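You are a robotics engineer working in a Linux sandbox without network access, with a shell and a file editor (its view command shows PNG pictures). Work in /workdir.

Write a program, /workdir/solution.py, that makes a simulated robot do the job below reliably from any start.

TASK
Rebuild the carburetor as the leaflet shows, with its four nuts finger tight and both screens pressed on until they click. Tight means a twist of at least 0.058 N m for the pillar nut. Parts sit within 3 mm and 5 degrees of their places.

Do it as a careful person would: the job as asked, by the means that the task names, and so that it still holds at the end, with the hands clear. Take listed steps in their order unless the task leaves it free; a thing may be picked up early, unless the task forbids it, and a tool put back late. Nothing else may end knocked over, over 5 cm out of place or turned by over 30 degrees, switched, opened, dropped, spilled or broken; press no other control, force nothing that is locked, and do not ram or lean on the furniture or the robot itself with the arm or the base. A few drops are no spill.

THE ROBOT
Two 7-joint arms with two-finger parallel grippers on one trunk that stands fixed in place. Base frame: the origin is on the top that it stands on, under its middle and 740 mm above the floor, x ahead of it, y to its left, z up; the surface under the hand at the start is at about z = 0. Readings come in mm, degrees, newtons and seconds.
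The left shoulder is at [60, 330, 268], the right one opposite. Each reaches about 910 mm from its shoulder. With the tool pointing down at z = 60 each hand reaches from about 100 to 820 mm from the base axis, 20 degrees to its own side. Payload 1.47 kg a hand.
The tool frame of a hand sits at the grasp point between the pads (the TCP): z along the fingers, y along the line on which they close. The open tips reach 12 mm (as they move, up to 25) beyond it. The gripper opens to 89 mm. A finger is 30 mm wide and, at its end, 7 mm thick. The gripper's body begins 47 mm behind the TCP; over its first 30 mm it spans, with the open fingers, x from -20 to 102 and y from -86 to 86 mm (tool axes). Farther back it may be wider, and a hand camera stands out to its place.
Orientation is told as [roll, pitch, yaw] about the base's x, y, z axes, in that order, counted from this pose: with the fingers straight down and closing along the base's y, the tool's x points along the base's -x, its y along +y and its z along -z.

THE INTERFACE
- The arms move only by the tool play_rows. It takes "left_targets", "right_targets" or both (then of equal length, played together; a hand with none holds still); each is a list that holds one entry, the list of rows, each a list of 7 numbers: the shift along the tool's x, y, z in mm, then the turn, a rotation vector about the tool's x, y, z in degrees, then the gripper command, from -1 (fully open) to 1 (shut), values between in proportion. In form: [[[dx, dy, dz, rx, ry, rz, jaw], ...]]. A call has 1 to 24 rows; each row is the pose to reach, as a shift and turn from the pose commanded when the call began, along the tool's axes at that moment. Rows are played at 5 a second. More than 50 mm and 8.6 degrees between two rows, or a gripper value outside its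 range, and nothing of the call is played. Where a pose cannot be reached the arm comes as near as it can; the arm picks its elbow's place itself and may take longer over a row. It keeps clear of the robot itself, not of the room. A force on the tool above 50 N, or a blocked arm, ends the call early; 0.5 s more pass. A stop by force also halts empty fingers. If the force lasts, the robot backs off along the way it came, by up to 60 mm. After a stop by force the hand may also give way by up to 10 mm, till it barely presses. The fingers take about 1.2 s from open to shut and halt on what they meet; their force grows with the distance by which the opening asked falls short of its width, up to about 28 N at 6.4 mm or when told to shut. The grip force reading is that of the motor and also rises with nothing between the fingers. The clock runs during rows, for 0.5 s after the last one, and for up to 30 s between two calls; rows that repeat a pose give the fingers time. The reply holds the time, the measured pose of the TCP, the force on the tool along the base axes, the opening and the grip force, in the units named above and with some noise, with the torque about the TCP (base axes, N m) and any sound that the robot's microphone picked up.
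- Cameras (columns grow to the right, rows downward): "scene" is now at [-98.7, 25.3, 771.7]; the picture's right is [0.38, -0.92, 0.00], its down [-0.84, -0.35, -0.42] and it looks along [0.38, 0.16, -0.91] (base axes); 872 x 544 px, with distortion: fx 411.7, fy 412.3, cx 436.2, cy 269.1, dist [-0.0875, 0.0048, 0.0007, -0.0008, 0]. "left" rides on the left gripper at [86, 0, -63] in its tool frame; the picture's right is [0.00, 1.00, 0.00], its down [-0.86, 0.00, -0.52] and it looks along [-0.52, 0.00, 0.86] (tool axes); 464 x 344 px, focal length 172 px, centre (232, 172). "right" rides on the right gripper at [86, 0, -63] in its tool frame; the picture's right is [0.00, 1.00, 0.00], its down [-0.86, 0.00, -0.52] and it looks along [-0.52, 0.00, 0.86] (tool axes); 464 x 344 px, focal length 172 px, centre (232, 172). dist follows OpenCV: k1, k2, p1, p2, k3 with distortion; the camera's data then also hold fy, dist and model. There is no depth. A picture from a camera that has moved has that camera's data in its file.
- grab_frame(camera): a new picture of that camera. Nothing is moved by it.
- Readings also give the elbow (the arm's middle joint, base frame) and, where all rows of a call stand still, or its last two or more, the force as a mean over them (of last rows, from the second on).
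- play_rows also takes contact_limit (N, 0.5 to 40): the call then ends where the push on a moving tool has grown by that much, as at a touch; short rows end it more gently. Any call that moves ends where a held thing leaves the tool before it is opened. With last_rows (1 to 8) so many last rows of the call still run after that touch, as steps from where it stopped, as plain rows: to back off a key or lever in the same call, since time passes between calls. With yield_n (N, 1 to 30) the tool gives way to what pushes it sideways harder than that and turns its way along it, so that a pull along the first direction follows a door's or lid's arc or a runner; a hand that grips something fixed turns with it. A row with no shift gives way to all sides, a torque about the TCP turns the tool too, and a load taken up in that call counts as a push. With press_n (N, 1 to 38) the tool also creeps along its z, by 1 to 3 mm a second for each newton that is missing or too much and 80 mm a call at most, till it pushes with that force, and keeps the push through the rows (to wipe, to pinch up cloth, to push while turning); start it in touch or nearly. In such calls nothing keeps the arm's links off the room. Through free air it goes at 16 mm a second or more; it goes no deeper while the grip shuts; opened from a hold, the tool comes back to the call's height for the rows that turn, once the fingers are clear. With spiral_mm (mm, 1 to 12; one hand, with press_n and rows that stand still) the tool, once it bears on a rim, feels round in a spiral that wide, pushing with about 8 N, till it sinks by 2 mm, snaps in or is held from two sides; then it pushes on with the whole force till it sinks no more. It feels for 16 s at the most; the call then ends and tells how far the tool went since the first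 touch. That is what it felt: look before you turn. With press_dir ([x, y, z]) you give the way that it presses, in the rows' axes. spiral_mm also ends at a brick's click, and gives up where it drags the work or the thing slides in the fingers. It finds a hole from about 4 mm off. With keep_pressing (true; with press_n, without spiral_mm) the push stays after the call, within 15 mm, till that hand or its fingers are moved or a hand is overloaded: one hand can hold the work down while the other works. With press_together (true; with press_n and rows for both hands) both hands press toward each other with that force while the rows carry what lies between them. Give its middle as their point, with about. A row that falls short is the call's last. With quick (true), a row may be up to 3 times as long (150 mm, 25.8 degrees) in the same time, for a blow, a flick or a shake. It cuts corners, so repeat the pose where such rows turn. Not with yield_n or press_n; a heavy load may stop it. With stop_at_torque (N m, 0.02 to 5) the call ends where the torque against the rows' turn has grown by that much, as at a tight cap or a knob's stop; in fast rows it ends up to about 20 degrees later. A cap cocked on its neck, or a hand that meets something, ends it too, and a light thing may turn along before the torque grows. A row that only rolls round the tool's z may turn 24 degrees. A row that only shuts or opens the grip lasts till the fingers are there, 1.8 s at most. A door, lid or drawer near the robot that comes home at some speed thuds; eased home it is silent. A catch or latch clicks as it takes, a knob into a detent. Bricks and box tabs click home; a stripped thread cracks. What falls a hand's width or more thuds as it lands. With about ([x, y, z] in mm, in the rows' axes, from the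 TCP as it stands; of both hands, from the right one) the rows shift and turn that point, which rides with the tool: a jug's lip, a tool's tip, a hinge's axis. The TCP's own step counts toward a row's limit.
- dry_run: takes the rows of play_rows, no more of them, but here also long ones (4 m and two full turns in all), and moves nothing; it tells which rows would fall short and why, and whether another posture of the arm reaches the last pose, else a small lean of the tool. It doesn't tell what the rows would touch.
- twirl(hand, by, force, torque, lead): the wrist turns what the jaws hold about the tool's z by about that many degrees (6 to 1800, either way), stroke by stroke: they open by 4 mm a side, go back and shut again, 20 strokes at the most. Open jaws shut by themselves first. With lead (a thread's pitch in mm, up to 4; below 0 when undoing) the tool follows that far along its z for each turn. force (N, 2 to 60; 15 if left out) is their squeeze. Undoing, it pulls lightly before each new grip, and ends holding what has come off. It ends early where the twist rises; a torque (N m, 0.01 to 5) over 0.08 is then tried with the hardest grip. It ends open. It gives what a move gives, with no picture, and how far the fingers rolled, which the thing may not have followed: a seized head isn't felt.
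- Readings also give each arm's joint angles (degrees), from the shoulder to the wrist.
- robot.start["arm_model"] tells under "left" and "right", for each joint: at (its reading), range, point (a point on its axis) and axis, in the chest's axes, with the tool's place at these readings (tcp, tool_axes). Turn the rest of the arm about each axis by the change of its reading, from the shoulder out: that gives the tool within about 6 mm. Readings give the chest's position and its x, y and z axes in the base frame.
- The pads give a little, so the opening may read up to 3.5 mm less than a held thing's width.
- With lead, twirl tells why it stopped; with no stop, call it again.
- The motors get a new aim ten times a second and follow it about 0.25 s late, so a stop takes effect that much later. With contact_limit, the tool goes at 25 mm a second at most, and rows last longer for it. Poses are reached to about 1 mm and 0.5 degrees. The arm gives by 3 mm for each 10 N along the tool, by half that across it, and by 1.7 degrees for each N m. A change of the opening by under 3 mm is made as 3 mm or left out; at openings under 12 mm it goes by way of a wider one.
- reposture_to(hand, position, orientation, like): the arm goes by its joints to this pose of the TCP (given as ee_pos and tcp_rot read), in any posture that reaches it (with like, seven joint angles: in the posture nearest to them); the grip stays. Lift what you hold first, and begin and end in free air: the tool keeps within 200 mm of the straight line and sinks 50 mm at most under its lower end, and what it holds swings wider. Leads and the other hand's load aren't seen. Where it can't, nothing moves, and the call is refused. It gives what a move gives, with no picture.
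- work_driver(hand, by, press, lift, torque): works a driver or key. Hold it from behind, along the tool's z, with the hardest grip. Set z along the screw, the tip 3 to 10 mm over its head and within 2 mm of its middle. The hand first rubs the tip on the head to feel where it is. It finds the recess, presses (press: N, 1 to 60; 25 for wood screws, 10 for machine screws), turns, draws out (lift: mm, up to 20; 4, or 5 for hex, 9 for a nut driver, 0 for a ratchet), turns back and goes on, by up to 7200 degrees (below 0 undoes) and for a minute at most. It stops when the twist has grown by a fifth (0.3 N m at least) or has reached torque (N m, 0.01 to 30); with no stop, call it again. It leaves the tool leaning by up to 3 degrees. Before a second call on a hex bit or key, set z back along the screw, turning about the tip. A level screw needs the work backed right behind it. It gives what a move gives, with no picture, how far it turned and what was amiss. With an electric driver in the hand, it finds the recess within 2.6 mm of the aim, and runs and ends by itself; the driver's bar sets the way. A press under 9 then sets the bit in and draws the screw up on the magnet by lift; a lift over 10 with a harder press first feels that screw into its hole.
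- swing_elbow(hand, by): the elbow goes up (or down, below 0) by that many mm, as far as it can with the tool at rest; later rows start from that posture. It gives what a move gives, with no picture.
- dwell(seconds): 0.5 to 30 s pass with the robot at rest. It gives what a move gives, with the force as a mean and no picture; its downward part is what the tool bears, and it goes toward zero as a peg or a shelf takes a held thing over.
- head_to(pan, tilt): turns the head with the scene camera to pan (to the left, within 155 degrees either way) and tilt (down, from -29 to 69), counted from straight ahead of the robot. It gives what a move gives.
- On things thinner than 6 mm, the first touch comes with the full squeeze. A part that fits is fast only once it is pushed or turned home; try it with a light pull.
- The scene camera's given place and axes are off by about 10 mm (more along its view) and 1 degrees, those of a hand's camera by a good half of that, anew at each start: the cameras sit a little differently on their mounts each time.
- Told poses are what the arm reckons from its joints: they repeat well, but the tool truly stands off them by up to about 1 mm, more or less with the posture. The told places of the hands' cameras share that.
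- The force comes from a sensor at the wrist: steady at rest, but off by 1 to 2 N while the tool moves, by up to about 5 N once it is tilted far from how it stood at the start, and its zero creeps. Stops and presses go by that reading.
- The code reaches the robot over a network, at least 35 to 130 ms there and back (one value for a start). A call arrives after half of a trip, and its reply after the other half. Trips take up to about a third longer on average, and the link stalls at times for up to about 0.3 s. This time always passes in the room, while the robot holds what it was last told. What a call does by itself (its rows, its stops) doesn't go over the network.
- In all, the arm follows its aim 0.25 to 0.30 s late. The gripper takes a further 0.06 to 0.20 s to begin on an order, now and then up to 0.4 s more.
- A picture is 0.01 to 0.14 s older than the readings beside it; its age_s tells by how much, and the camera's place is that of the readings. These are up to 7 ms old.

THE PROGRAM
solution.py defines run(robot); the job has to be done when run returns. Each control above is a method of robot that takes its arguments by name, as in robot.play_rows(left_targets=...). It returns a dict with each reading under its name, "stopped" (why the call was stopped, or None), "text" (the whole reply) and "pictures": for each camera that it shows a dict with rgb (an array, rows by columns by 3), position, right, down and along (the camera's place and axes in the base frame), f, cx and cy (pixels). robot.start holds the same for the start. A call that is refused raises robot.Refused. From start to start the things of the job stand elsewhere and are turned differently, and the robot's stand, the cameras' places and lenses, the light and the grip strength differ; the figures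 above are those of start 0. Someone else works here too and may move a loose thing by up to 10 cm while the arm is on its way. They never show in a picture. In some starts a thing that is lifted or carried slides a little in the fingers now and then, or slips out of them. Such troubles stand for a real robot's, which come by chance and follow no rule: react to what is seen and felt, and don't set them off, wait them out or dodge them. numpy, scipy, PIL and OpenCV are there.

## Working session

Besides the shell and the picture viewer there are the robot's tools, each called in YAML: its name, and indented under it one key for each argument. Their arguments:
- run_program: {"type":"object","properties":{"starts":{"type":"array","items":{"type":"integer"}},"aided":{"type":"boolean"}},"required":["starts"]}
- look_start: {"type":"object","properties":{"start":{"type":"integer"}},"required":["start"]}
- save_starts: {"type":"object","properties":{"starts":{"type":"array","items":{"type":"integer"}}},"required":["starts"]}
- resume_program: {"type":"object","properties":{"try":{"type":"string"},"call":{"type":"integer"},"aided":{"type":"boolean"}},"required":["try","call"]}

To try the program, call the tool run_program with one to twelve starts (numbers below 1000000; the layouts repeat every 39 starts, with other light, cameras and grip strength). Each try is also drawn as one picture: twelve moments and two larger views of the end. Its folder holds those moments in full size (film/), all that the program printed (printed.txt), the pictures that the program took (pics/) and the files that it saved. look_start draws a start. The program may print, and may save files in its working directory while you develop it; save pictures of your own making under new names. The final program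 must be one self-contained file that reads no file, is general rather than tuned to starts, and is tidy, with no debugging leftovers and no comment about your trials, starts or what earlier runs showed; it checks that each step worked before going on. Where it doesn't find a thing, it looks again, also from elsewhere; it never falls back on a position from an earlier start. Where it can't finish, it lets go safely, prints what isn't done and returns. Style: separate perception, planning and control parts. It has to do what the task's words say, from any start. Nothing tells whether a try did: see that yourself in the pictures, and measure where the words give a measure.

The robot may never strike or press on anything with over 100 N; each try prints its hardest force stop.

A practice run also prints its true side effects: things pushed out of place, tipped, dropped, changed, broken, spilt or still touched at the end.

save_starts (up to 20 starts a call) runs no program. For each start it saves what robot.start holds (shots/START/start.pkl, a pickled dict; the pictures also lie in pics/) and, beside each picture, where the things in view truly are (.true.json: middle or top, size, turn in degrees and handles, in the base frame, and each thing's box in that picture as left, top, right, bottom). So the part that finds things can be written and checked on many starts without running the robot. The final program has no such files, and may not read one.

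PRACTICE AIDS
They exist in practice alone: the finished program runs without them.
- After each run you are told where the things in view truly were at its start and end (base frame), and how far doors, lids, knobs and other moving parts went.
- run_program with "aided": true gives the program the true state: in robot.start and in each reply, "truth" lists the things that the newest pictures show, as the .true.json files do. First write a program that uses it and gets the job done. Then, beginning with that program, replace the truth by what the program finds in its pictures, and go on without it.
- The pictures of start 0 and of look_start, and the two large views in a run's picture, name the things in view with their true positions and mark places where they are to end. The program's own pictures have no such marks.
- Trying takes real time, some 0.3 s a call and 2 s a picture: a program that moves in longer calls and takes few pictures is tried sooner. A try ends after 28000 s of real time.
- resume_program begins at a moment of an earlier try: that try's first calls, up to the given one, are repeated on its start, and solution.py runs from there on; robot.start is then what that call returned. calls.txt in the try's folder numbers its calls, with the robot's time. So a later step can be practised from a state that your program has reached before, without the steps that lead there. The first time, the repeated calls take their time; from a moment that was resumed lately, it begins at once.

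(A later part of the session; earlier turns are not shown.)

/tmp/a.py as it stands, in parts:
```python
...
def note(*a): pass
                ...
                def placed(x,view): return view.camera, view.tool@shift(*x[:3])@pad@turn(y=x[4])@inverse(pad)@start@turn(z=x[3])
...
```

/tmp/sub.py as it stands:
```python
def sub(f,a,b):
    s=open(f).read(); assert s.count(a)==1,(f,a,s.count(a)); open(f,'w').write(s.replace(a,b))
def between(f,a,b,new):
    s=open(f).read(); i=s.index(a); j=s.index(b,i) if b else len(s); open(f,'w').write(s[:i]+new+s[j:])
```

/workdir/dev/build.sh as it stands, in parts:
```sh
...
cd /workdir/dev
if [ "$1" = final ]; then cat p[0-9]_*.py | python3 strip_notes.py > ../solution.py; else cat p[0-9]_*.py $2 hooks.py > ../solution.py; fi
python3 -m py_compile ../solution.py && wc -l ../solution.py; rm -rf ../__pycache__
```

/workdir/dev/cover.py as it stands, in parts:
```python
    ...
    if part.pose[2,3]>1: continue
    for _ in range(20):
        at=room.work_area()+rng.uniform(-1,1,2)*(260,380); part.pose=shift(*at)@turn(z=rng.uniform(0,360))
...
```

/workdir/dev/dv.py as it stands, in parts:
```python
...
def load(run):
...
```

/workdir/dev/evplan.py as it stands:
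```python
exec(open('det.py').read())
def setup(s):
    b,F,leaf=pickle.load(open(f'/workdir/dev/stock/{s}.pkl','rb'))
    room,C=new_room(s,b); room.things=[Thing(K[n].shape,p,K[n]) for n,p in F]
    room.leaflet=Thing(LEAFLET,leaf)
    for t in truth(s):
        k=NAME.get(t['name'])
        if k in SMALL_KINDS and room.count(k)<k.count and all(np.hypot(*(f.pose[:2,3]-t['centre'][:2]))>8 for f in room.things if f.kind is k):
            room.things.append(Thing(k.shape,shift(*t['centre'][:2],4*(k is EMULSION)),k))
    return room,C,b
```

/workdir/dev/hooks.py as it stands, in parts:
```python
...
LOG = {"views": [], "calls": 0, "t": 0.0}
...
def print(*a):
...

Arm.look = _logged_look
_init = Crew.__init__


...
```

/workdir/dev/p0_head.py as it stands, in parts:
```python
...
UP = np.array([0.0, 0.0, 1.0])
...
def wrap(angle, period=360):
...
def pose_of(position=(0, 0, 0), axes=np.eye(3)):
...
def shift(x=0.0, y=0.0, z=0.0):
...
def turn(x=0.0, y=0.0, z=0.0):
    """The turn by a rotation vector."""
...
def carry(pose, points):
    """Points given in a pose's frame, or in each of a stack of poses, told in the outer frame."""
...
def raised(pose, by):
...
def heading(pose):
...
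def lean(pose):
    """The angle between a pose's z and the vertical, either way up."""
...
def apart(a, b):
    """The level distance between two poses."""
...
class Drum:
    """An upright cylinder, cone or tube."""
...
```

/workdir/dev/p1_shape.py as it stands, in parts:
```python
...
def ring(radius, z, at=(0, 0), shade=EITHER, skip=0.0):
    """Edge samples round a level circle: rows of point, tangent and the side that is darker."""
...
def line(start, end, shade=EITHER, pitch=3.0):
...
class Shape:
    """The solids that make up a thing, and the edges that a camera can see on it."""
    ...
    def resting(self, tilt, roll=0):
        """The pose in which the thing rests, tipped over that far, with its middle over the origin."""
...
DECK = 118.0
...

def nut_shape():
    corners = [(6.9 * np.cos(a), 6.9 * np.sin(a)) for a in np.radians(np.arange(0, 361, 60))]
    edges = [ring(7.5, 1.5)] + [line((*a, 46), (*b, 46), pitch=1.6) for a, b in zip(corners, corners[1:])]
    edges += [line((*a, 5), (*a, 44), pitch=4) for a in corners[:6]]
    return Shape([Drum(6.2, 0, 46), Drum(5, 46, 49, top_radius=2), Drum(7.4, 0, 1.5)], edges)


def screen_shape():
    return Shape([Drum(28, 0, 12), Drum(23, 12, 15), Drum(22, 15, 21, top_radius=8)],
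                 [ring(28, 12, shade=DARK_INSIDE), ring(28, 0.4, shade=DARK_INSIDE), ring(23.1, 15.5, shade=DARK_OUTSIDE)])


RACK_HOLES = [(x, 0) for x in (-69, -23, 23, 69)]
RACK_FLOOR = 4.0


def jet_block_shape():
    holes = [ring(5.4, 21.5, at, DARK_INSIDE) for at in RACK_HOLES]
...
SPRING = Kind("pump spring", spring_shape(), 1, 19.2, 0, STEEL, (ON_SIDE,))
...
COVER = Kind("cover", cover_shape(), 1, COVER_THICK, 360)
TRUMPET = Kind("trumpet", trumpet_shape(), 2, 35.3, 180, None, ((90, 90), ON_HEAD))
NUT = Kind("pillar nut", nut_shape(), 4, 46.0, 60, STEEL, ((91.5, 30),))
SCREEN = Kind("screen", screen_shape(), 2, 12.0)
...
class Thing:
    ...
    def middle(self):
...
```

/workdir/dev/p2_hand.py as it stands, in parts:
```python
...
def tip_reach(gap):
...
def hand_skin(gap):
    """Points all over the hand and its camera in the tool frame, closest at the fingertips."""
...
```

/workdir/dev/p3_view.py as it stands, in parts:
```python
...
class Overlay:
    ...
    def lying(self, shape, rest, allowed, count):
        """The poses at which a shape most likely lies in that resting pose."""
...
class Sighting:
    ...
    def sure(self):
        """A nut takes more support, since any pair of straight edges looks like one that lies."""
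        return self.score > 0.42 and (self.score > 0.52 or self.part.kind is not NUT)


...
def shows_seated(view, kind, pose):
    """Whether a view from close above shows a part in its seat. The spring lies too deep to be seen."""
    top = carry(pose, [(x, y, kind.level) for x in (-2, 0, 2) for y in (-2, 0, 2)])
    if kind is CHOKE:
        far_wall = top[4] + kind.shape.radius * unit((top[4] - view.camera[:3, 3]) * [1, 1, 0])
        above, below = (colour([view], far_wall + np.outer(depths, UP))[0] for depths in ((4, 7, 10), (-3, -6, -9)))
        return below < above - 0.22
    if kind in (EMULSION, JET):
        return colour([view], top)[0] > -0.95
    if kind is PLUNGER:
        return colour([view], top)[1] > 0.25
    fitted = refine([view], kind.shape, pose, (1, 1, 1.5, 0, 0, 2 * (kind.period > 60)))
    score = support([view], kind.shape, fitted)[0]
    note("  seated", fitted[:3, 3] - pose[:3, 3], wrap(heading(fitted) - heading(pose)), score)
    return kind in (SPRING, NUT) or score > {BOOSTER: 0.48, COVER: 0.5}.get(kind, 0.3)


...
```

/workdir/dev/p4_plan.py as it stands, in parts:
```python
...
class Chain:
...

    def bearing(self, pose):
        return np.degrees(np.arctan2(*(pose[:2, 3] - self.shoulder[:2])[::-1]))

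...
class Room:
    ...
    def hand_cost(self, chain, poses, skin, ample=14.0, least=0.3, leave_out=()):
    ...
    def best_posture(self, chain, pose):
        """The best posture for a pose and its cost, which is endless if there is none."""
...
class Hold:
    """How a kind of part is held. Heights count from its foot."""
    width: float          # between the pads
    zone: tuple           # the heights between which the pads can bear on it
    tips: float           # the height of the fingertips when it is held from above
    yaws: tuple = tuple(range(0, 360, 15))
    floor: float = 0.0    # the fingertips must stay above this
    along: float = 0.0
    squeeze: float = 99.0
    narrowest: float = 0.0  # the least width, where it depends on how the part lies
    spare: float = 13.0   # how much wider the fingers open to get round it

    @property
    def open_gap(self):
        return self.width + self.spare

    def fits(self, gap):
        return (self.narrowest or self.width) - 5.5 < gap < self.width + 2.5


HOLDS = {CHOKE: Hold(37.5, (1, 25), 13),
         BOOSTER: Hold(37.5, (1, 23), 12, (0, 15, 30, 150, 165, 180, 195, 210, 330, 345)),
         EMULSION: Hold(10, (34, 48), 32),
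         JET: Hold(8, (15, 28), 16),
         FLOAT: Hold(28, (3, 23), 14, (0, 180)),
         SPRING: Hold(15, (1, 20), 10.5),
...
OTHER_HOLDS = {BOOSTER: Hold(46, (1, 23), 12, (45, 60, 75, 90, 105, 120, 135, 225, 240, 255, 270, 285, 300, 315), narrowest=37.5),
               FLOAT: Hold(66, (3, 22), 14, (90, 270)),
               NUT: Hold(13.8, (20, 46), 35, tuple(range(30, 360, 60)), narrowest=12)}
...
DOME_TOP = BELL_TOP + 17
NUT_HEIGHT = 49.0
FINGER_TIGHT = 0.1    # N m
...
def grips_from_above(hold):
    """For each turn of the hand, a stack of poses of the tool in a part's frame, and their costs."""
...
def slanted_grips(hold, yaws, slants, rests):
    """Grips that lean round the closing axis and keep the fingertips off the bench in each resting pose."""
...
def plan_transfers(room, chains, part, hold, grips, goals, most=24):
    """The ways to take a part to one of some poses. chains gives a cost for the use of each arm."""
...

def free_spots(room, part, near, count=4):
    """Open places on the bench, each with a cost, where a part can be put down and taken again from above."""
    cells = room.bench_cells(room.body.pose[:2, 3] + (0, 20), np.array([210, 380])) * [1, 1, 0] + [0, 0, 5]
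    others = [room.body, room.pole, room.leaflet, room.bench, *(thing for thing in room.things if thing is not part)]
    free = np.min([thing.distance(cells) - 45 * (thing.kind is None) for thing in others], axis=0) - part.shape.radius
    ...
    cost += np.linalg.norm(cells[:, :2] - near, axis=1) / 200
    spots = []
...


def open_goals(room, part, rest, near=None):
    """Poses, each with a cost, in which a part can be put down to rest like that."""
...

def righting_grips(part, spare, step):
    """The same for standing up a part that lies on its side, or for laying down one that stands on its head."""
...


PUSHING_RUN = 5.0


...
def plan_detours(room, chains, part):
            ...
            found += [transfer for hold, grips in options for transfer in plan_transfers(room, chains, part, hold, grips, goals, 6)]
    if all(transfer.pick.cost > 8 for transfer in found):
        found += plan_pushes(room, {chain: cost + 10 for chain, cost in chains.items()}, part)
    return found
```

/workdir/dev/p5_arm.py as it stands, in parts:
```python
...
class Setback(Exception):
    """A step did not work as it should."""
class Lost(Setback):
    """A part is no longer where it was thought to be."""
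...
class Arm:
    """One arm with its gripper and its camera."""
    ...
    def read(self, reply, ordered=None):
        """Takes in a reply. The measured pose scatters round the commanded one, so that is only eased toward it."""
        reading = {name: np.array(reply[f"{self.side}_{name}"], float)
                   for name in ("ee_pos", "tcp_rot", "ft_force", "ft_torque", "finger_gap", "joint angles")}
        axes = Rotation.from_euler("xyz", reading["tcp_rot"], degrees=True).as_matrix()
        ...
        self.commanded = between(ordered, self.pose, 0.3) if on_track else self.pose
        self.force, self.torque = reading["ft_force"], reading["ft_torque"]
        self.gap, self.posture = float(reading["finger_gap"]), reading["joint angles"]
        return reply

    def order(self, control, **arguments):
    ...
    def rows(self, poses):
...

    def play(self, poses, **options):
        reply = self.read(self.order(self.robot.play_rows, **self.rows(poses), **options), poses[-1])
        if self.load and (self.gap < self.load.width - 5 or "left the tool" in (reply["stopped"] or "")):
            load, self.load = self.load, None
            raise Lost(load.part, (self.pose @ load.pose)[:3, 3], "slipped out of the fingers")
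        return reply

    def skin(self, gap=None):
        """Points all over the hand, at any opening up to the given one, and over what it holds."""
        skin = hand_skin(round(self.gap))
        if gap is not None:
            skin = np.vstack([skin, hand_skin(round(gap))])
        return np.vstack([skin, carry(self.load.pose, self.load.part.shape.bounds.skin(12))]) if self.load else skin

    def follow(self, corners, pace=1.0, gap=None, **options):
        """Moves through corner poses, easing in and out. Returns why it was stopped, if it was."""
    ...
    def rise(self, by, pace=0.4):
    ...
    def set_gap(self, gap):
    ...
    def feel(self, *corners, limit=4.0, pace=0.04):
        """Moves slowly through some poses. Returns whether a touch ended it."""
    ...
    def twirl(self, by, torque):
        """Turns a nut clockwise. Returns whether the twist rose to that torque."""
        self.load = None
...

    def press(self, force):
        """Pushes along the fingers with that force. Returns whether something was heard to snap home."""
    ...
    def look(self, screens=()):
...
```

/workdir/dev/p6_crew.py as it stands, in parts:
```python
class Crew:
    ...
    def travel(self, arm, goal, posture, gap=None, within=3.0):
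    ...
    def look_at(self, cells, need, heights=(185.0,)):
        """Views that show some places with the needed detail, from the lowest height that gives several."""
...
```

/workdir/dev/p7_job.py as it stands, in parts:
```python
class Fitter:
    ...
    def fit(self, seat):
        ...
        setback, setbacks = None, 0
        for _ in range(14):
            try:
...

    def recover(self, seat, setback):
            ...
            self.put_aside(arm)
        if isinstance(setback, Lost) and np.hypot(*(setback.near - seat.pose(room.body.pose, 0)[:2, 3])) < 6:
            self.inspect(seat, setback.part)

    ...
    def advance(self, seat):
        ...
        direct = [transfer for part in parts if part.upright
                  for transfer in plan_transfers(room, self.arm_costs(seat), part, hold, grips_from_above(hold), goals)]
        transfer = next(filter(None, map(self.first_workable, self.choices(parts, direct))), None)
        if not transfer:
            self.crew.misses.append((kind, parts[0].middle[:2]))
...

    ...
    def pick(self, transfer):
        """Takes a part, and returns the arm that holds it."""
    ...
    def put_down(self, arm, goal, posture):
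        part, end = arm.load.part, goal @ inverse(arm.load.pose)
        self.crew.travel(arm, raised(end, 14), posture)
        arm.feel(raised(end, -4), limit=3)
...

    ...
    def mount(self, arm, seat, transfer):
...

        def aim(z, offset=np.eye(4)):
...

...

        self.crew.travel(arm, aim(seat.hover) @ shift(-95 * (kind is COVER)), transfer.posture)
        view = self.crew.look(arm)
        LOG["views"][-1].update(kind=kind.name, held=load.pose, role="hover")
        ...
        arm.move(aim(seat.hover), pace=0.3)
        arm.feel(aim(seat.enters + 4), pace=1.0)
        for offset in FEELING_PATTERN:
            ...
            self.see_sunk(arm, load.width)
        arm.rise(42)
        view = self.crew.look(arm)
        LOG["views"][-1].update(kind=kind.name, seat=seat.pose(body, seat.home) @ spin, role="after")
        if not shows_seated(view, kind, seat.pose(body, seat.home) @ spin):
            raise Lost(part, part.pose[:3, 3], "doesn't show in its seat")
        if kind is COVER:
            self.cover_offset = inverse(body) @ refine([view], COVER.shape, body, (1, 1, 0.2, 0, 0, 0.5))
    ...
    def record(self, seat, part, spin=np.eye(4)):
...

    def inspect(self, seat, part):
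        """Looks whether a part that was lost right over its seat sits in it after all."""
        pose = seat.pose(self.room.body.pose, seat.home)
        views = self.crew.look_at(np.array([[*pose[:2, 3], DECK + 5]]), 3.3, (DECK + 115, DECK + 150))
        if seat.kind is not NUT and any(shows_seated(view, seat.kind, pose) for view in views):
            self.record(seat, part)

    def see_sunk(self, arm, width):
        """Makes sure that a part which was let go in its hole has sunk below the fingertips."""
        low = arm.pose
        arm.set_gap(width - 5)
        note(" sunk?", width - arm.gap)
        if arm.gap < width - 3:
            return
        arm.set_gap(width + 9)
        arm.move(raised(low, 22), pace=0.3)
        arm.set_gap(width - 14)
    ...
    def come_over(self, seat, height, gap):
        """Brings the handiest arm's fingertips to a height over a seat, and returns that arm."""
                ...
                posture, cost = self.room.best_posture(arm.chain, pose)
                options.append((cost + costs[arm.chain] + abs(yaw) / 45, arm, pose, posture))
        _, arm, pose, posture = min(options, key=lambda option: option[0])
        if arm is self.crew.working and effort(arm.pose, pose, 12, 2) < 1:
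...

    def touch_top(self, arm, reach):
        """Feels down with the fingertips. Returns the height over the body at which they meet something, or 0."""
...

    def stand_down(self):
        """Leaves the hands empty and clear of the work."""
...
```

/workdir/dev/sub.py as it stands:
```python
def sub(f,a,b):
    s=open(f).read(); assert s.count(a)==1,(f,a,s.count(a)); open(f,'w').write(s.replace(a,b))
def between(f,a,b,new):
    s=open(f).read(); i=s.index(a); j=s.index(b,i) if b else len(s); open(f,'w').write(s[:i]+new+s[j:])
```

```bash
cd /workdir/runs; awk -F'[][ ]' '$2>=330 && $2<=430' 033_start2/notes.txt | grep -v "dry run" | cut -c1-170; echo; awk -F'[][ ]' '$2>=300 && $2<=320' 033_start15/notes.txt | grep -v "dry run" | cut -c1-170
```

```text
[332 626s] PLAN cover [ 334. -250.] left 2.75 0.0 lean 0 0 lead [ 0.  0. 27.] gap 35.0 to [305.  25. 118.] [ 29.  39.  44. 102. -47.  43.  53.]
[335 629s]  seen [ 0.49 -0.76  0.  ] 0.68 0.98
[338 635s]  gripped 22.1 28.2 [ 0.7 -0.4  0.6] [-0.13  0.14  0.3 ]
[342 643s]   in hand 0.8 -0.0 0.8
[342 643s]  held [-0.61 -0.05  0.1 ] 22.1
[342 643s]  site [ 0.87 -0.75 -0.04] 0.95
[345 651s]  lowered False [0. 0.] [ 0.34  0.05 12.97] [ 0.3 -0.2 -3.3]
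[346 653s]  lowered True [0. 0.] [ 0.22 -0.05  7.06] [ 0.5 -0.3 -3. ]
[347 654s]  lowered True [0. 0.] [ 0.16 -0.25  7.2 ] [ 0.4 -0.3 -2.6]
[349 658s]  lowered True [1.2 0. ] [ 0.6   0.35 17.61] [-0.5 -0.3 -3.4]
[350 659s]  lowered True [1.2 0. ] [ 0.6   0.45 17.31] [-0.4 -0.1 -3.6]
[352 663s]  lowered False [-1.2  0. ] [-0.7   0.15 11.91] [ 0.3 -0.4 -3.2]
[353 665s]  lowered True [-1.2  0. ] [-0.34 -0.45  6.6 ] [ 0.1 -0.1 -2.6]
[354 666s]  lowered True [-1.2  0. ] [-0.27 -0.51  6.57] [ 0.3 -0.2 -2.8]
[356 671s]  lowered False [0.6  1.04] [ 0.24  1.19 12.65] [ 0.  -0.6 -3.1]
[357 673s]  lowered True [0.6  1.04] [0.3  0.79 6.91] [ 0.3 -0.6 -1.9]
[358 675s]  lowered True [0.6  1.04] [0.16 1.09 6.38] [ 0.2 -0.4 -2.8]
[359 676s]  lowered True [0.6  1.04] [0.22 1.13 6.04] [ 0.2 -0.6 -2.5]
[361 681s]  lowered False [-0.6  -1.04] [-0.61 -0.37 11.61] [ 0.2 -0.4 -3.3]
[362 683s]  lowered True [-0.6  -1.04] [-0.45 -0.41  5.68] [ 0.3 -0.6 -2.6]
[363 684s]  lowered True [-0.6  -1.04] [-0.35 -0.41  5.48] [-0.1  0.  -1.5]
[365 689s]  lowered False [-0.6   1.04] [-0.8   1.13 11.81] [ 0.2 -0.4 -3.4]
[366 691s]  lowered True [-0.6   1.04] [-0.44  0.23  5.28] [ 0.3 -0.6 -2.6]
[367 693s]  lowered True [-0.6   1.04] [-0.34  0.39  5.18] [ 0.  -0.2 -2. ]
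[369 698s]  lowered False [ 0.6  -1.04] [-0.47 -0.41 11.65] [ 0.3 -0.2 -3.6]
[370 700s]  lowered True [ 0.6  -1.04] [-0.35 -0.37  5.48] [-0.1 -0.1 -2.4]
[371 702s]  lowered True [ 0.6  -1.04] [-0.35 -0.27  5.48] [ 0.   0.  -2.1]
[373 705s]  lowered True [2.22 0.6 ] [ 0.17  0.09 16.29] [-2.1  0.6 -3.8]
[374 707s]  lowered True [2.22 0.6 ] [ 0.17  0.13 16.49] [-2.5  0.6 -3.2]
[376 709s]  lowered True [1.45 1.79] [ 0.28  0.95 17.51] [-0.5 -0.3 -3.7]
[378 712s]  lowered True [0.12 2.3 ] [-0.48  1.51 17.44] [ 0.2 -1.6 -3.9]
[379 714s]  lowered True [0.12 2.3 ] [-0.28  1.47 17.14] [-0.3 -0.8 -3.4]
[381 717s]  lowered True [-1.25  1.93] [-0.64  1.41 18.08] [ 0.3 -1.4 -3.8]
[382 718s]  lowered True [-1.25  1.93] [-0.58  1.35 17.74] [ 0.1 -1.5 -3.3]
[384 721s]  lowered True [-2.15  0.82] [-1.58  1.41 18.64] [ 2.1 -2.1 -3.5]
[386 724s]  lowered True [-2.22 -0.6 ] [-1.72  0.51 18.61] [ 3.6 -0.3 -4. ]
[387 726s]  lowered True [-2.22 -0.6 ] [-1.82  0.31 17.81] [ 3.4 -0.9 -3.4]
[388 727s]  lowered True [-2.22 -0.6 ] [-1.46  1.01 16.97] [ 3.6 -0.9 -3.9]
[389 728s]  lowered True [-2.22 -0.6 ] [-1.52  0.71 16.81] [ 3.9 -0.8 -3.6]
[391 731s]  lowered True [-1.45 -1.79] [-1.44 -0.36 17.  ] [ 3.6  1.6 -2.6]
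[392 732s]  lowered True [-1.45 -1.79] [-1.43 -0.2  17.01] [ 3.4  2.3 -2.9]
[394 735s]  lowered True [-0.12 -2.3 ] [-1.29 -0.42 16.24] [ 0.7  0.5 -3.1]
[396 738s]  lowered True [ 1.25 -1.93] [-0.23 -0.45 15.69] [-1.7  2.1 -3.9]
[397 740s]  lowered True [ 1.25 -1.93] [-0.19 -0.35 15.42] [-2.   3.3 -2. ]
[399 742s]  lowered True [ 2.15 -0.82] [-0.11 -0.17 16.62] [-0.2  0.4 -3.3]
[399 742s] PRINT Setback: the cover doesn't go in.
[399 742s] SETBACK [326.2  24.2 169.1] 22.1
[403 755s]  put down [-0.27 -0.06  5.14] [ 0.2 -0.6 -2.9]
[406 758s] PLAN cover [ 319. -235.] left 3.37 0.43 lean 0 0 lead [ 0.  0. 27.] gap 35.0 to [305.  25. 118.] [ 32.  43.  44.  92. -34.  58.  41.]
[410 767s]  seen [ 0.12 -0.23  0.  ] -0.17 0.96
[413 773s]  gripped 22.1 27.6 [0.5 1.1 3. ] [0.03 0.18 0.1 ]
[417 783s]   in hand 0.82 -0.0 0.82
[417 783s]  held [0.18 0.01 0.08] 22.1
[417 783s]  site [0.13 0.08 0.08] 0.87
[420 790s]  lowered False [0. 0.] [-0.42  0.44 12.  ] [ 0.3 -0.3 -3.5]
[421 793s]  lowered True [0. 0.] [ 0.28  0.18 -0.3 ] [ 0.4 -0.2 -2.3]
[424 796s]   seated [0.02 0.04 0.29] -0.02 0.83
[424 796s]  cover offset [-0.02  0.03  0.1 ] -0.02
[425 796s] PLAN trumpet [517. 384.] left 0.27 0.0 lean 0 0 lead [ 0.  0. 28.] gap 61.5 to [305.  70. 124.] [-68.  20. 121. 133. -20.  59.  65.]
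[429 803s]  seen [ 0.4  -0.35  1.42] 0.45 0.73

[300 532s]  seen [ 0.21 -0.27  0.11] -0.06 0.88
[303 537s]  gripped 22.1 28.1 [-1.   0.3 -0.5] [-0.1   0.19  0.  ]
[307 548s]   in hand 0.11 -3.5 0.72
[307 548s]  held [-0.02 -0.04  3.43] 22.1
[307 548s]  site [ 0.11 -0.14 -0.17] 0.87
[310 555s]  lowered False [0. 0.] [-0.21  0.52 11.97] [ 0.   0.1 -4. ]
[311 558s]  lowered True [0. 0.] [ 0.18 -0.19  0.65] [-0.2  0.4 -2.8]
[314 561s]   seated [-0.05  0.02  0.51] -0.04 0.8
[314 561s]  cover offset [-0.09 -0.01  0.17] -0.05
[315 561s] PLAN trumpet [327. 608.] left 0.26 0.0 lean 0 0 lead [ 0.  0. 28.] gap 61.5 to [305. 470. 124.] [ -6. -37. -13. 154.  -9.  63. -12.]
[318 566s]  seen [ 1.03 -0.74  1.08] 0.14 0.85
```

```bash
cd /workdir/dev; cp -r /workdir/dev /tmp/dev_backup_1200; python3 - <<'EOF'
exec(open('sub.py').read())
# 7: lying nut
between('p1_shape.py','def nut_shape():','def screen_shape():','''def nut_shape():
    corners = [(6.9 * np.cos(a), 6.9 * np.sin(a)) for a in np.radians(np.arange(0, 361, 60))]
    ridges = [line((*a, 5), (*a, 44), pitch=4) for a in corners[:6]]

    def hexagon(z, pitch):
        return [line((*a, z), (*b, z), pitch=pitch) for a, b in zip(corners, corners[1:])]

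    solids = [Drum(6.2, 0, 46), Drum(5, 46, 49, top_radius=2)]
    shape = Shape([*solids, Drum(7.4, 0, 1.5)], [ring(7.5, 1.5), *hexagon(46, 1.6), *ridges])
    # Only the flange and the dome tell one end of a fallen nut from the other.
    profile = np.array([(5.8, 0, 46.8), (4.2, 0, 48.6), (2, 0, 49.8), (0, 0, 50.1)])
    dome = [line(*carry(turn(z=side), profile[k:k + 2]), pitch=1) for side in (60, 240) for k in range(3)]
    shape.fallen = Shape([*solids, Drum(7.9, 0, 1.5)], [ring(8, 1.5), ring(8, 0.1), *hexagon(47, 3), *ridges, *dome])
    return shape


''')
sub('p1_shape.py','((91.5, 30),))','((92, 30),))')
sub('p3_view.py','''        """A nut takes more support, since any pair of straight edges looks like one that lies."""
        return self.score > 0.42 and (self.score > 0.52 or self.part.kind is not NUT)''','''        """A fallen nut takes more support, since any pair of straight edges looks like one."""
        return self.score > 0.42 and (self.score > 0.52 or self.part.shape is not NUT.shape.fallen)''')
sub('p3_view.py','return kind in (SPRING, NUT) or score','return kind is SPRING or score')

# 2: room for the first stroke
sub('p4_plan.py','''    def bearing(self, pose):''','''    def can_screw(self, posture):
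        """Whether the last joint has room for a full stroke clockwise."""
        return self.limits[6, 1] - self.signs[6] * posture[6] > 220

    def bearing(self, pose):''')
# 1: approach
sub('p4_plan.py','''    @property
    def past_rim(self):''','''    @property
    def approach(self):
        """The height from which the hand feels its way."""
        return max(self.enters + 4, self.deep_enough + 2)

    @property
    def past_rim(self):''')

# 5: slide or loss
sub('p5_arm.py','''                   for name in ("ee_pos", "tcp_rot", "ft_force", "ft_torque", "finger_gap", "joint angles")}''','''                   for name in ("ee_pos", "tcp_rot", "ft_force", "finger_gap", "gripper_force", "joint angles")}''')
sub('p5_arm.py','''        self.force, self.torque = reading["ft_force"], reading["ft_torque"]
        self.gap, self.posture = float(reading["finger_gap"]), reading["joint angles"]
''','''        self.force = reading["ft_force"]
        self.gap, self.posture = float(reading["finger_gap"]), reading["joint angles"]
        self.pinches = self.gap > 3 and reading["gripper_force"] > 0.8
''')
between('p5_arm.py','    def play(self, poses','    def skin(self','''    def play(self, poses, **options):
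        reply = self.send(poses, **options)
        if self.load and (self.gap < self.load.width - 5 or "left the tool" in (reply["stopped"] or "")):
            self.send([self.commanded] * 5)
            note("  after slip", self.gap, self.load.width, LOG["reply"][self.side + "_gripper_force"])
            if self.pinches and self.gap > self.load.width - 5:
                raise Setback(f"the {self.load.part.kind.name} slid in the fingers")
            load, self.load = self.load, None
            raise Lost(load.part, (self.pose @ load.pose)[:3, 3], "slipped out of the fingers")
        return reply

    def send(self, poses, **options):
        return self.read(self.order(self.robot.play_rows, **self.rows(poses), **options), poses[-1])

''')
EOF
grep -n "force\b" p5_arm.py p7_job.py p6_crew.py | grep -v note | head; python3 - <<'EOF'
import pickle
L=pickle.load(open('/workdir/runs/033_start7/log.pkl','rb'))
for s in ('left','right'): print(L['start']['arm_model'][s]['range'], L['start']['arm_model'][s]['axis'][6])
EOF
grep -E "after twirl" /workdir/runs/033_start7/notes.txt | cut -c1-150 | head -12; grep -E "gripped 5[0-9]" /workdir/runs/0{22,32,33}*/notes.txt | awk '{print $5}' | sort -n | tr '\n' ' '
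```

```text
p5_arm.py:41:                   for name in ("ee_pos", "tcp_rot", "ft_force", "finger_gap", "gripper_force", "joint angles")}
p5_arm.py:46:        self.force = reading["ft_force"]
p5_arm.py:48:        self.pinches = self.gap > 3 and reading["gripper_force"] > 0.8
p5_arm.py:136:        reply = self.read(self.order(self.robot.twirl, hand=self.side, by=by, force=15, torque=torque, lead=0.8))
p5_arm.py:141:    def press(self, force):
p5_arm.py:142:        """Pushes along the fingers with that force. Returns whether something was heard to snap home."""
p5_arm.py:143:        return bool(self.play([self.commanded] * 8, press_n=force).get("heard"))
p7_job.py:344:        snapped = any(arm.press(force) for force in (14, 21, 28, 35))
[[-175.0, 175.0], [-116.0, 118.0], [-175.0, 175.0], [-3.0, 181.0], [-175.0, 175.0], [-95.0, 178.0], [-175.0, 175.0]] [-0.0014, -0.0001, 1.0]
[[-175.0, 175.0], [-116.0, 118.0], [-175.0, 175.0], [-3.0, 181.0], [-175.0, 175.0], [-95.0, 178.0], [-175.0, 175.0]] [-0.0002, -0.0002, -1.0]
[593 1212s]  after twirl [-1.32 -0.23  0.66] -179.81 18.9 [  45.8  -13.2    6.8  136.7    1.3   56.1 -128.1]
[595 1262s]  after twirl [-1.02 -0.03 -5.04] 179.89 18.9 [  43.2  -13.1    9.   137.6    2.5   54.8 -129.6]
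[597 1311s]  after twirl [-0.42 -0.03 -3.54] 179.59 18.9 [  43.2  -13.3    8.6  137.6    3.2   54.8 -130.7]
[599 1324s]  after twirl [-0.52 -0.13 -1.84] 169.99 18.9 [  44.3  -13.5    7.8  137.5    2.6   54.9 -139.7]
[621 1404s]  after twirl [ 0.7  0.  -1. ] -0.2 18.9 [  34.     0.6   25.3  122.3   -0.1   56.3 -121.2]
[623 1453s]  after twirl [ 0.5  0.4 -2.8] -0.3 18.9 [  31.2    0.4   27.9  122.9    0.4   55.5 -121.8]
[625 1503s]  after twirl [-0.1  0.1 -4.2] -0.5 18.9 [  29.4    1.    29.9  122.4    0.    56.1 -121.6]
[627 1516s]  after twirl [ 0.   0.  -2.6] -9.3 18.9 [  29.3    0.9   30.   122.2    0.    56.4 -130.3]
[647 1564s]  after twirl [ 0.5 -0.2 -2.8] 139.6 0.0 [ 14.8 -30.7  44.7 143.5  24.   61.8   3. ]
[649 1567s]  after twirl [ 0.7 -0.3 -1.7] 139.6 0.0 [ 14.8 -30.8  44.6 143.4  24.   62.    3. ]
[651 1570s]  after twirl [-0.7  0.5 -1.9] 139.6 0.0 [ 15.  -31.1  44.5 143.6  24.1  62.1   3. ]
[653 1574s]  after twirl [ 0.4 -0.1 -1.9] 139.6 0.0 [ 14.8 -30.8  44.6 143.4  24.   61.9   3. ]
0.7 1.3 1.4 1.4 1.5 1.6 1.7 1.7 1.8 1.8 1.9 2.0 2.1 2.1 2.2 2.2 2.2 2.3 2.3 2.3 2.4 2.4 2.4 2.5 2.5 2.6 2.6 2.6 2.6 2.6 2.7 2.7 2.7 2.8 2.9 2.9 3.0 3.1 3.6 3.7 3.8 4.2 6.1 14.0 28.2 
```

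```bash
cd /workdir/dev; python3 - <<'EOF'
exec(open('sub.py').read())
sub('p5_arm.py','''"tcp_rot", "ft_force", "finger_gap"''','''"tcp_rot", "finger_gap"''')
sub('p5_arm.py','''        self.force = reading["ft_force"]
''','')
sub('p5_arm.py','reading["gripper_force"] > 0.8','reading["gripper_force"] > 0.5')
sub('hooks.py','''Arm.look = _logged_look
''','''Arm.look = _logged_look
Arm.force = property(lambda self: np.array(LOG["reply"].get(self.side + "_ft_force", 0)))
''')
sub('p5_arm.py','''        """Turns a nut clockwise. Returns whether the twist rose to that torque."""''','''        """Turns a nut clockwise. Returns whether the twist rose to that torque. The fingers end shut if it is gone."""''')

# plan: relaying
sub('p4_plan.py','''PUSHING_RUN = 5.0
''','''def plan_relayings(room, chains, part):
    """The ways to lay a fallen part on an open spot, pointing so that it is easy to stand up there."""
    (hold, grips), = righting_grips(part, 7, 15)[0]
    skin, goals = hand_skin(hold.open_gap), []
    for goal, cost in open_goals(room, part, shift(*-part.middle[:2]) @ part.pose):
        grasps = [goal @ poses[costs.argmin()] for poses, costs in grips]
        ease = min((np.min(room.hand_cost(chain, np.array(grasps), skin[::5], leave_out=[part])
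                           + [room.best_posture(chain, grasp)[1] for grasp in grasps]) for chain in chains if grasps), default=np.inf)
        if ease < 3:
            goals.append((goal, cost + ease + 3))
    return plan_transfers(room, chains, part, hold, slanted_grips(hold, crosswise(part.pose), range(-160, 161, 10), [part.pose]), goals, 6)


PUSHING_RUN = 5.0
''')
between('p4_plan.py','def righting_grips(','def plan_relayings(','''def crosswise(lying):
    """The two turns of the hand, in a lying part's frame, in which the fingers close level with the bench."""
    across = lying[:3, :3].T @ np.cross(UP, lying[:3, 2])
    return np.degrees(np.arctan2(across[1], across[0])) + np.array([90, -90])


def righting_grips(part, spare, step):
    """The same for standing up a part that lies on its side, or for laying down one that stands on its head."""
    hold, on_side = replace({**HOLDS, **OTHER_HOLDS}[part.kind], spare=spare), lean(part.pose) > 45
    rest = np.eye(4) if on_side else part.shape.resting(*part.kind.falls[0])
    slants = np.outer((1, -1), np.arange(27, 72, 0.6 * step) + 90 * (not on_side)).ravel()
    return [(hold, slanted_grips(hold, crosswise(part.pose if on_side else rest), slants, [part.pose, rest]))], rest


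''')
sub('p4_plan.py','''    if all(transfer.pick.cost > 8 for transfer in found):
        found += plan_pushes''','''    if lean(part.pose) > 45 and all(transfer.pick.cost > 6 for transfer in found):
        found += plan_relayings(room, chains, part)
    if all(transfer.pick.cost > 8 for transfer in found):
        found += plan_pushes''')

# job
sub('p7_job.py','for _ in range(14):','for _ in range(20):')
sub('p7_job.py','''        if isinstance(setback, Lost) and np.hypot(*(setback.near - seat.pose(room.body.pose, 0)[:2, 3])) < 6:
            self.inspect(seat, setback.part)''','''        if isinstance(setback, Lost) and apart(shift(*setback.near), seat.pose(room.body.pose, 0)) < seat.kind.shape.radius:
            self.inspect(seat, setback.part)''')
sub('p7_job.py','''grips_from_above(hold), goals)]
''','''grips_from_above(hold), goals)
                  if kind is not NUT or transfer.pick.chain.can_screw(transfer.posture)]
''')
sub('p7_job.py','self.crew.travel(arm, raised(end, 14), posture)','self.crew.travel(arm, raised(end, 30), posture)')
sub('p7_job.py','''        self.crew.travel(arm, aim(seat.hover) @ shift(-95 * (kind is COVER)), transfer.posture)
''','''        self.crew.travel(arm, plan_stand_off(self.room, arm.chain, aim(seat.hover), kind), transfer.posture)
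''')
sub('p4_plan.py','''def free_spots(''','''def plan_stand_off(room, chain, hover, kind):
    """The pose from which a hand sees both the part that it holds and the body. The cover would hide the body."""
    for by in (95, 70, 45) if kind is COVER else ():
        pose = hover @ shift(-by)
        if room.best_posture(chain, pose)[1] + room.hand_cost(chain, pose[None], hand_skin(HOLDS[kind].width), 30, 15)[0] < 5:
            return pose
    return hover


def free_spots(''')
sub('p7_job.py','arm.feel(aim(seat.enters + 4), pace=1.0)','arm.feel(aim(seat.approach), pace=1.0)')
between('p7_job.py','    def inspect(self','    def see_sunk','''    def inspect(self, seat, part):
        """Finds out whether a part that was lost right over its seat sits in it after all."""
        pose = seat.pose(self.room.body.pose, seat.home)
        if seat.kind in (NUT, SCREEN):
            top = DOME_TOP if seat.kind is SCREEN else seat.home + NUT_HEIGHT
            arm = self.come_over(seat, top + 22, 20 * (seat.kind is SCREEN))
            there = self.touch_top(arm, top - 6)
            arm.follow([raised(arm.pose, 25)], pace=0.3)
        else:
            views = self.crew.look_at(np.array([[*pose[:2, 3], DECK + 5]]), 3.3, (DECK + 115, DECK + 150))
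            there = any(shows_seated(view, seat.kind, pose) for view in views)
        note("INSPECT", seat.kind.name, there)
        if there:
            self.record(seat, part)

''')
sub('p7_job.py','''                options.append((cost + costs[arm.chain] + abs(yaw) / 45, arm, pose, posture))
''','''                if cost < np.inf and seat.kind is NUT and not arm.chain.can_screw(posture):
                    cost += 10
                options.append((cost + costs[arm.chain] + abs(yaw) / 45, arm, pose, posture))
''')
between('p7_job.py','    def touch_top(self','    def stand_down','''    def touch_top(self, arm, lowest):
        """Feels down to a height over the body. Returns the height at which the fingertips meet something, or 0."""
        def height():
            return arm.pose[2, 3] - tip_reach(arm.gap) - DECK

        return height() if arm.feel(raised(arm.commanded, lowest - height()), limit=3, pace=0.06) else 0

    def screw_down(self, seat):
        """Turns a nut until it is tight, and feels whether it has gone all the way down."""
        arm, hold, nut = self.crew.working, HOLDS[NUT], self.placed[seat]
        if not arm.load:
            arm = self.come_over(seat, seat.rests + NUT_HEIGHT + 18, hold.open_gap)
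            if self.touch_top(arm, seat.rests + hold.tips - 2):
                raise Setback("the fingers don't get round a pillar nut")
            arm.set_gap(0)
        start, tight = arm.commanded, False
        for call in range(1, 13):
            tight = arm.twirl(720, FINGER_TIGHT)
            note(" after twirl", arm.pose[:3, 3] - start[:3, 3], wrap(heading(arm.pose) - heading(start)), arm.gap, arm.posture)
            if arm.gap < hold.width / 2:
                raise Lost(nut, nut.pose[:3, 3], "isn't on its stud")
            if tight:
                break
            arm.follow([pose_of(raised(start, -min(call, 2))[:3, 3], arm.pose[:3, :3])])
        arm.follow([raised(arm.pose, 26)], pace=0.3)
        arm.set_gap(0)
        top = self.touch_top(arm, seat.home + NUT_HEIGHT - 6)
        note(" nut proud", top - seat.home - NUT_HEIGHT, arm.force)
        arm.follow([raised(arm.pose, 25)], pace=0.3)
        if not top:
            raise Lost(nut, nut.pose[:3, 3], "isn't on its stud")
        if not tight or top > seat.home + NUT_HEIGHT + 2.5:
            raise Setback("a pillar nut isn't screwed home")

    def press_on(self, seat):
        """Presses a screen on its dome until it snaps over the trumpet's rim."""
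        arm, screen = self.come_over(seat, DOME_TOP + 18, 20), self.placed[seat]
        top = self.touch_top(arm, DOME_TOP - 6)
        note(" touched", top)
        if not top:
            raise Lost(screen, screen.pose[:3, 3], "isn't on its trumpet")
        snapped = any(arm.press(force) for force in (14, 21, 28, 35))
        note(" pressed", snapped, arm.pose[2, 3] - tip_reach(arm.gap) - DECK, arm.force, LOG["reply"].get("heard"))
        arm.follow([raised(arm.pose, 35)], pace=0.3)
        if not snapped:
            raise Setback("a screen doesn't snap on")

''')
sub('p7_job.py','''        arm.rise(42)
        view = self.crew.look(arm)
        LOG["views"][-1].update(kind=kind.name, seat=seat.pose(body, seat.home) @ spin, role="after")
''','''        arm.rise(42)
        if kind is SCREEN:
            return
        view = self.crew.look(arm)
        LOG["views"][-1].update(kind=kind.name, seat=seat.pose(body, seat.home) @ spin, role="after")
''')
EOF
grep -h -A12 "PLAN screen" /workdir/runs/033_start{3,4}/notes.txt | grep -v "dry run" | cut -c1-150 | head -50; grep -h " touched\| pressed" /workdir/runs/0{22,33}*/notes.txt | awk '{print $3,$4,$5}' | paste - - | tr '\n' ';'
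```

```text
[551 1510s] PLAN screen [471. -11.] left 0.47 0.14 lean 0 0 lead [ 0.  0. 32.] gap 69.0 to [305.  70. 153.] [  44.  -14.   15.  131.    4.   61. -132.
[555 1524s]  seen [-0.05 -0.73  0.  ] 0.0 0.74
[558 1531s]  gripped 52.0 2.1 [-1.5  1.2 -0.9] [-0.1  -0.27 -0.09]
[562 1538s]   in hand 0.31 -2.0 0.33
[562 1538s]  held [-0.37 -0.25  0.  ] 52.0
[562 1538s]  site [-0.03 -1.13 -0.02] 0.41
[565 1544s]  lowered False [0. 0.] [ 0.39 -0.04 39.51] [-1.   1.  -0.9]
[566 1546s]  lowered True [0. 0.] [-0.31  0.66 35.41] [-0.9  1.2  0.4]
[569 1549s]   seated [-0.33  0.11  1.35] 0.0 0.67
[571 1553s]  touched 59.05
[573 1558s]  pressed True 57.24 [-9.1  8.8 20.4] snap
--
[590 1568s] PLAN screen [ 447. -341.] right 2.9 0.96 lean 0 0 lead [ 0.  0. 32.] gap 69.0 to [305. -20. 153.] [-71.  -8.   6. 110.   1.  78.  99.]
[592 1574s]  seen [0.66 0.69 0.91] 0.0 0.7
[595 1579s]  gripped 52.4 1.9 [-0.1 -0.6  0.6] [-0.08 -0.23  0.  ]
[599 1587s]   in hand 0.45 -0.5 0.43
[599 1587s]  held [ 0.14 -0.14  0.03] 52.4
[599 1587s]  site [-0.18 -0.07  0.13] 0.47
[602 1594s]  lowered False [0. 0.] [-0.08 -0.16 38.95] [ 0.2 -0.7  0.4]
[603 1596s]  lowered True [0. 0.] [-0.2  -0.   35.25] [ 0.3 -0.6  1.2]
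[606 1599s]   seated [-0.58  0.05  0.35] 0.0 0.67
[608 1604s]  touched 58.44
[610 1608s]  pressed True 56.64 [-6.6 -5.3 20.9] snap
[611 1609s] PRINT The carburetor is rebuilt.
[612 1614s] real 3048.08 cpu 121.57 wall 11:33:37
--
[513 1557s] PLAN screen [ 376. -140.] left 0.31 0.0 lean 0 0 lead [ 0.  0. 32.] gap 69.0 to [306.  70. 153.] [  43.  -13.   16.  130.    3.   62. -130
[516 1567s]  seen [0.92 1.49 0.54] 0.0 0.67
[519 1572s]  gripped 52.4 2.2 [0.4 0.2 1.5] [0.25 0.07 0.2 ]
[523 1579s]   in hand 0.37 -0.0 0.37
[523 1579s]  held [ 0.01 -0.14  0.  ] 52.4
[523 1579s]  site [0.92 0.89 0.19] 0.43
[526 1586s]  lowered False [0. 0.] [ 0.05  0.35 40.11] [ 0.7  0.  -0.2]
[527 1587s]  lowered True [0. 0.] [-0.05 -0.55 35.61] [0.1 0.2 1.2]
[530 1590s]   seated [-1.    0.1   0.07] 0.0 0.69
[532 1595s]  touched 58.44
[534 1599s]  pressed True 56.73 [-7.8  7.  21.2] snap
[536 1601s] PLAN screen [491. 130.] left 0.72 0.35 lean 0 0 lead [ 0.  0. 32.] gap 69.0 to [305. -20. 153.] [ 40. -22.   5. 139.   2.  62.  15.]
[540 1612s]  seen [0.08 0.57 0.17] 0.0 0.75
[543 1618s]  gripped 52.4 2.3 [ 0.7 -0.1  2. ] [-0.06 -0.2   0.8 ]
[548 1626s]   in hand 0.31 -10.0 0.42
[548 1626s]  held [-0.04 -0.08 -0.  ] 52.0
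[548 1626s]  site [-0.13  0.4  -0.07] 0.15
[551 1633s]  lowered False [0. 0.] [-0.17  0.09 39.57] [ 1.3 -0.4  0.5]
[552 1635s]  lowered False [0. 0.] [ 1.08 -0.41 35.47] [ 2.5 -0.8  5.4]
[556 1639s]   seated [ 1.68 -0.33  1.5 ] 0.0 0.71
[558 1644s]  touched 58.67
[560 1648s]  pressed True 56.74 [-5.   6.6 20.4] snap
[561 1650s] PRINT The carburetor is rebuilt.
[563 1657s] real 2883.45 cpu 97.37 wall 11:31:31
touched 58.77 	pressed True 56.83;touched 58.55 	pressed True 56.93;touched 58.57 	pressed True 56.82;touched 58.54 	pressed True 57.24;touched 58.95 	pressed True 57.23;touched 59.25 	pressed True 57.31;touched 58.34 	pressed True 56.51;touched 58.07 	pressed True 56.44;touched 61.25 	pressed True 56.74;touched 58.84 	pressed True 57.32;touched 58.47 	pressed True 56.94;touched 58.47 	pressed True 56.35;touched 58.67 	pressed True 56.53;touched 58.07 	pressed True 56.13;touched 58.05 	pressed True 56.12;touched 58.55 	pressed True 56.74;touched 58.53 	pressed True 56.83;touched 58.34 	pressed True 56.73;touched 58.24 	pressed True 57.09;touched 58.56 	pressed True 56.67;touched 58.76 	pressed True 56.44;touched 58.54 	pressed True 57.12;touched 60.96 	pressed True 56.71;touched 0.0 	touched 0.0 ;touched 0.0 	touched 0.0 ;touched 0.0 	touched 0.0 ;touched 0.0 	touched 59.05 ;pressed True 57.24	touched 58.44 ;pressed True 56.64	touched 58.44 ;pressed True 56.73	touched 58.67 ;pressed True 56.74	touched 58.45 ;pressed True 56.75	touched 58.45 ;pressed True 56.64	touched 58.35 ;pressed True 56.52	touched 58.55 ;pressed True 56.61	touched 58.37 ;pressed True 56.64	touched 58.45 ;pressed True 56.63	;
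```

```bash
cd /workdir/dev; cat diag.py; sed -n 1,60p evpush.py; grep -E "FOUND|PLAN|PRINT" /workdir/runs/033_start7/notes.txt | tail -22 | cut -c1-170; ls /workdir/runs/033_start7/state_* | tail -3
```

```text
exec(open('evplan.py').read())
from collections import Counter
ORDER=[st[0].kind for st in STEPS]
def case(s,kind,at):
    room,C,b=setup(s)
    part=min((t for t in room.things if t.kind is kind),key=lambda t:np.hypot(*(t.pose[:2,3]-at)))
    room.things=[t for t in room.things if t is part or t.kind not in ORDER[:ORDER.index(kind)+1]]
    for st in STEPS[:ORDER.index(kind)]:
        for seat in st: room.things.append(Thing(seat.kind.shape,seat.pose(b,seat.home),seat.kind))
    return room,C,b,part
def blockers(room,chain,pose,skin,part,backs=(0,40,80)):
    P=carry(np.array([pose@shift(z=-d) for d in backs]),skin).reshape(-1,3); out=[]
    if P[:,2].min()<0.6: out.append(('floor',round(P[:,2].min())))
    names={id(room.body):'body',id(room.bench):'bench',id(room.leaflet):'leaflet',id(room.pole):'pole'}
    for t in [*room.shunned,room.body,room.bench,room.leaflet,*room.things]:
        if t is part: continue
        d=t.distance(P).min()
        if d<0.3: out.append((names.get(id(t),t.kind.name if t.kind else 'robot'),round(d)))
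    return out
CASES=[(1,FLOAT,(383,37)),(10,FLOAT,(553,-340)),(11,BOOSTER,(162,296)),(13,BOOSTER,(415,-18)),(16,JET,(522,106)),(16,SCREEN,(172,315)),(18,JET,(245,322))]
exec(open('cover.py').read().split('cnt=Counter()')[0].replace("int(sys.argv[1])","0"))
def story(s,kind,at,yaw):
    room,C,b,part=case(s,kind,at); part.pose=shift(*at)@turn(z=yaw); out=[]
    for _ in range(4):
        r=feasible(room,C,part); out.append(f"{r[0]} {r[1]:.1f} {r[2]:.0f}")
        if r[0]!='STUCK': break
        t=time.time(); P=plan_pushes(room,{c:0 for c in C.values()},part)
        if not P: out.append('NO PUSH'); break
        p=min(P,key=lambda p:p.cost); step=p.goal[:3,3]-part.pose[:3,3]
        out.append(f"push({len(P)},{time.time()-t:.0f}s) {p.cost:.1f} {step[:2].round()} z{p.end[:3,2].round(1)}")
        part.pose=shift(*(step-PUSHING_RUN*unit(step)))@part.pose
    print(s,kind.name,at,' | '.join(out),flush=True)
[633 1523s] PLAN pillar nut [497. 268.] left 0.35 0.0 lean 0 0 lead [ 0.  0. 28.] gap 25.0 to [213.  20. 134.] [  29.   -1.   30.  119.    1.   62. -131.]
[675 1607s] PRINT Setback: the pillar nut isn't on its stud.
[696 1653s] FOUND pillar nut [154.78  95.66   6.18] 88 0.7
[697 1653s] PLAN pillar nut [ 42. 191.] left 4.51 1.21 lean 42 42 lead [ 0.  0. 28.] gap 25 to [295. 165.   0.] [ 41. -40.  14. 176.  13.  44. -93.]
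[708 1680s] PLAN pillar nut [295. 165.] left 0.33 0.0 lean 0 0 lead [ 0.  0. 28.] gap 25.0 to [213.  20. 134.] [  2.  12.  26. 127.   5.  82.  13.]
[739 1892s] PLAN pillar nut [145. 118.] right 2.22 0.47 lean 0 0 lead [ 0.  0. 25.] gap 0 to [215. 158.   7.] [  1. -16. -58. 110. -14.  79. -88.]
[760 1948s] FOUND pillar nut [219.94 132.14   7.11] 88 0.68
[761 1948s] PLAN pillar nut [208. 153.] left 1.36 1.08 lean 7 7 lead [ 0.  0. 26.] gap 0 to [270. 176.   8.] [ 42. -44.  30. 176.  28.  48.  45.]
[780 2010s] FOUND pillar nut [277.3  151.08   7.08] 88 0.72
[781 2010s] PLAN pillar nut [267. 174.] left 0.74 0.18 lean 7 7 lead [ 0.  0. 26.] gap 0 to [267. 254.   8.] [ 34. -36.  20. 173.  17.  43.  82.]
[799 2062s] FOUND pillar nut [290.52 203.62   6.62] 88 0.6
[800 2062s] PLAN pillar nut [271. 219.] left 6.69 3.3 lean 37 54 lead [ 0.  0. 27.] gap 26.8 to [445. 315.   0.] [ 47. -30.   1. 171.   1.  39.  92.]
[807 2077s] PRINT Setback: the pillar nut slipped out of the fingers.
[819 2098s] FOUND pillar nut [277.29 221.68   6.82] 88 0.58
[820 2098s] PLAN pillar nut [290. 201.] left 0.96 0.17 lean 7 7 lead [ 0.  0. 26.] gap 0 to [304. 280.   7.] [ 46. -36.   2. 174.   1.  42.  46.]
[838 2150s] FOUND pillar nut [306.5  248.66   6.5 ] 88 0.64
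[839 2150s] PLAN pillar nut [312. 225.] left 6.99 4.22 lean 55 36 lead [ 0.  0. 27.] gap 26.8 to [320. 215.   0.] [ 46. -36. -10. 174.  -9.  42.  89.]
[853 2181s] PLAN pillar nut [320. 215.] left 0.31 0.0 lean 0 0 lead [ 0.  0. 28.] gap 25.0 to [213. -70. 134.] [ 141.  -26. -112.  127.  -21.   82.   15.]
[855 2186s] PRINT Setback: the pillar nut isn't where it was.
[867 2208s] FOUND pillar nut [345.15 199.23   6.71] 88 0.64
[878 2230s] PLAN pillar nut [366. 186.] left -8.89 0.86 lean 7 7 lead [ 0.  0. 26.] gap 0 to [352. 265.   7.] [-67.  -8.   2. 110.   0.  77.  84.]
[885 2253s] PRINT Stopped: the pillar nut could not be fitted. Not done: pillar nut, screen, screen.
/workdir/runs/033_start7/state_68.pkl
/workdir/runs/033_start7/state_732.pkl
/workdir/runs/033_start7/state_87.pkl
```

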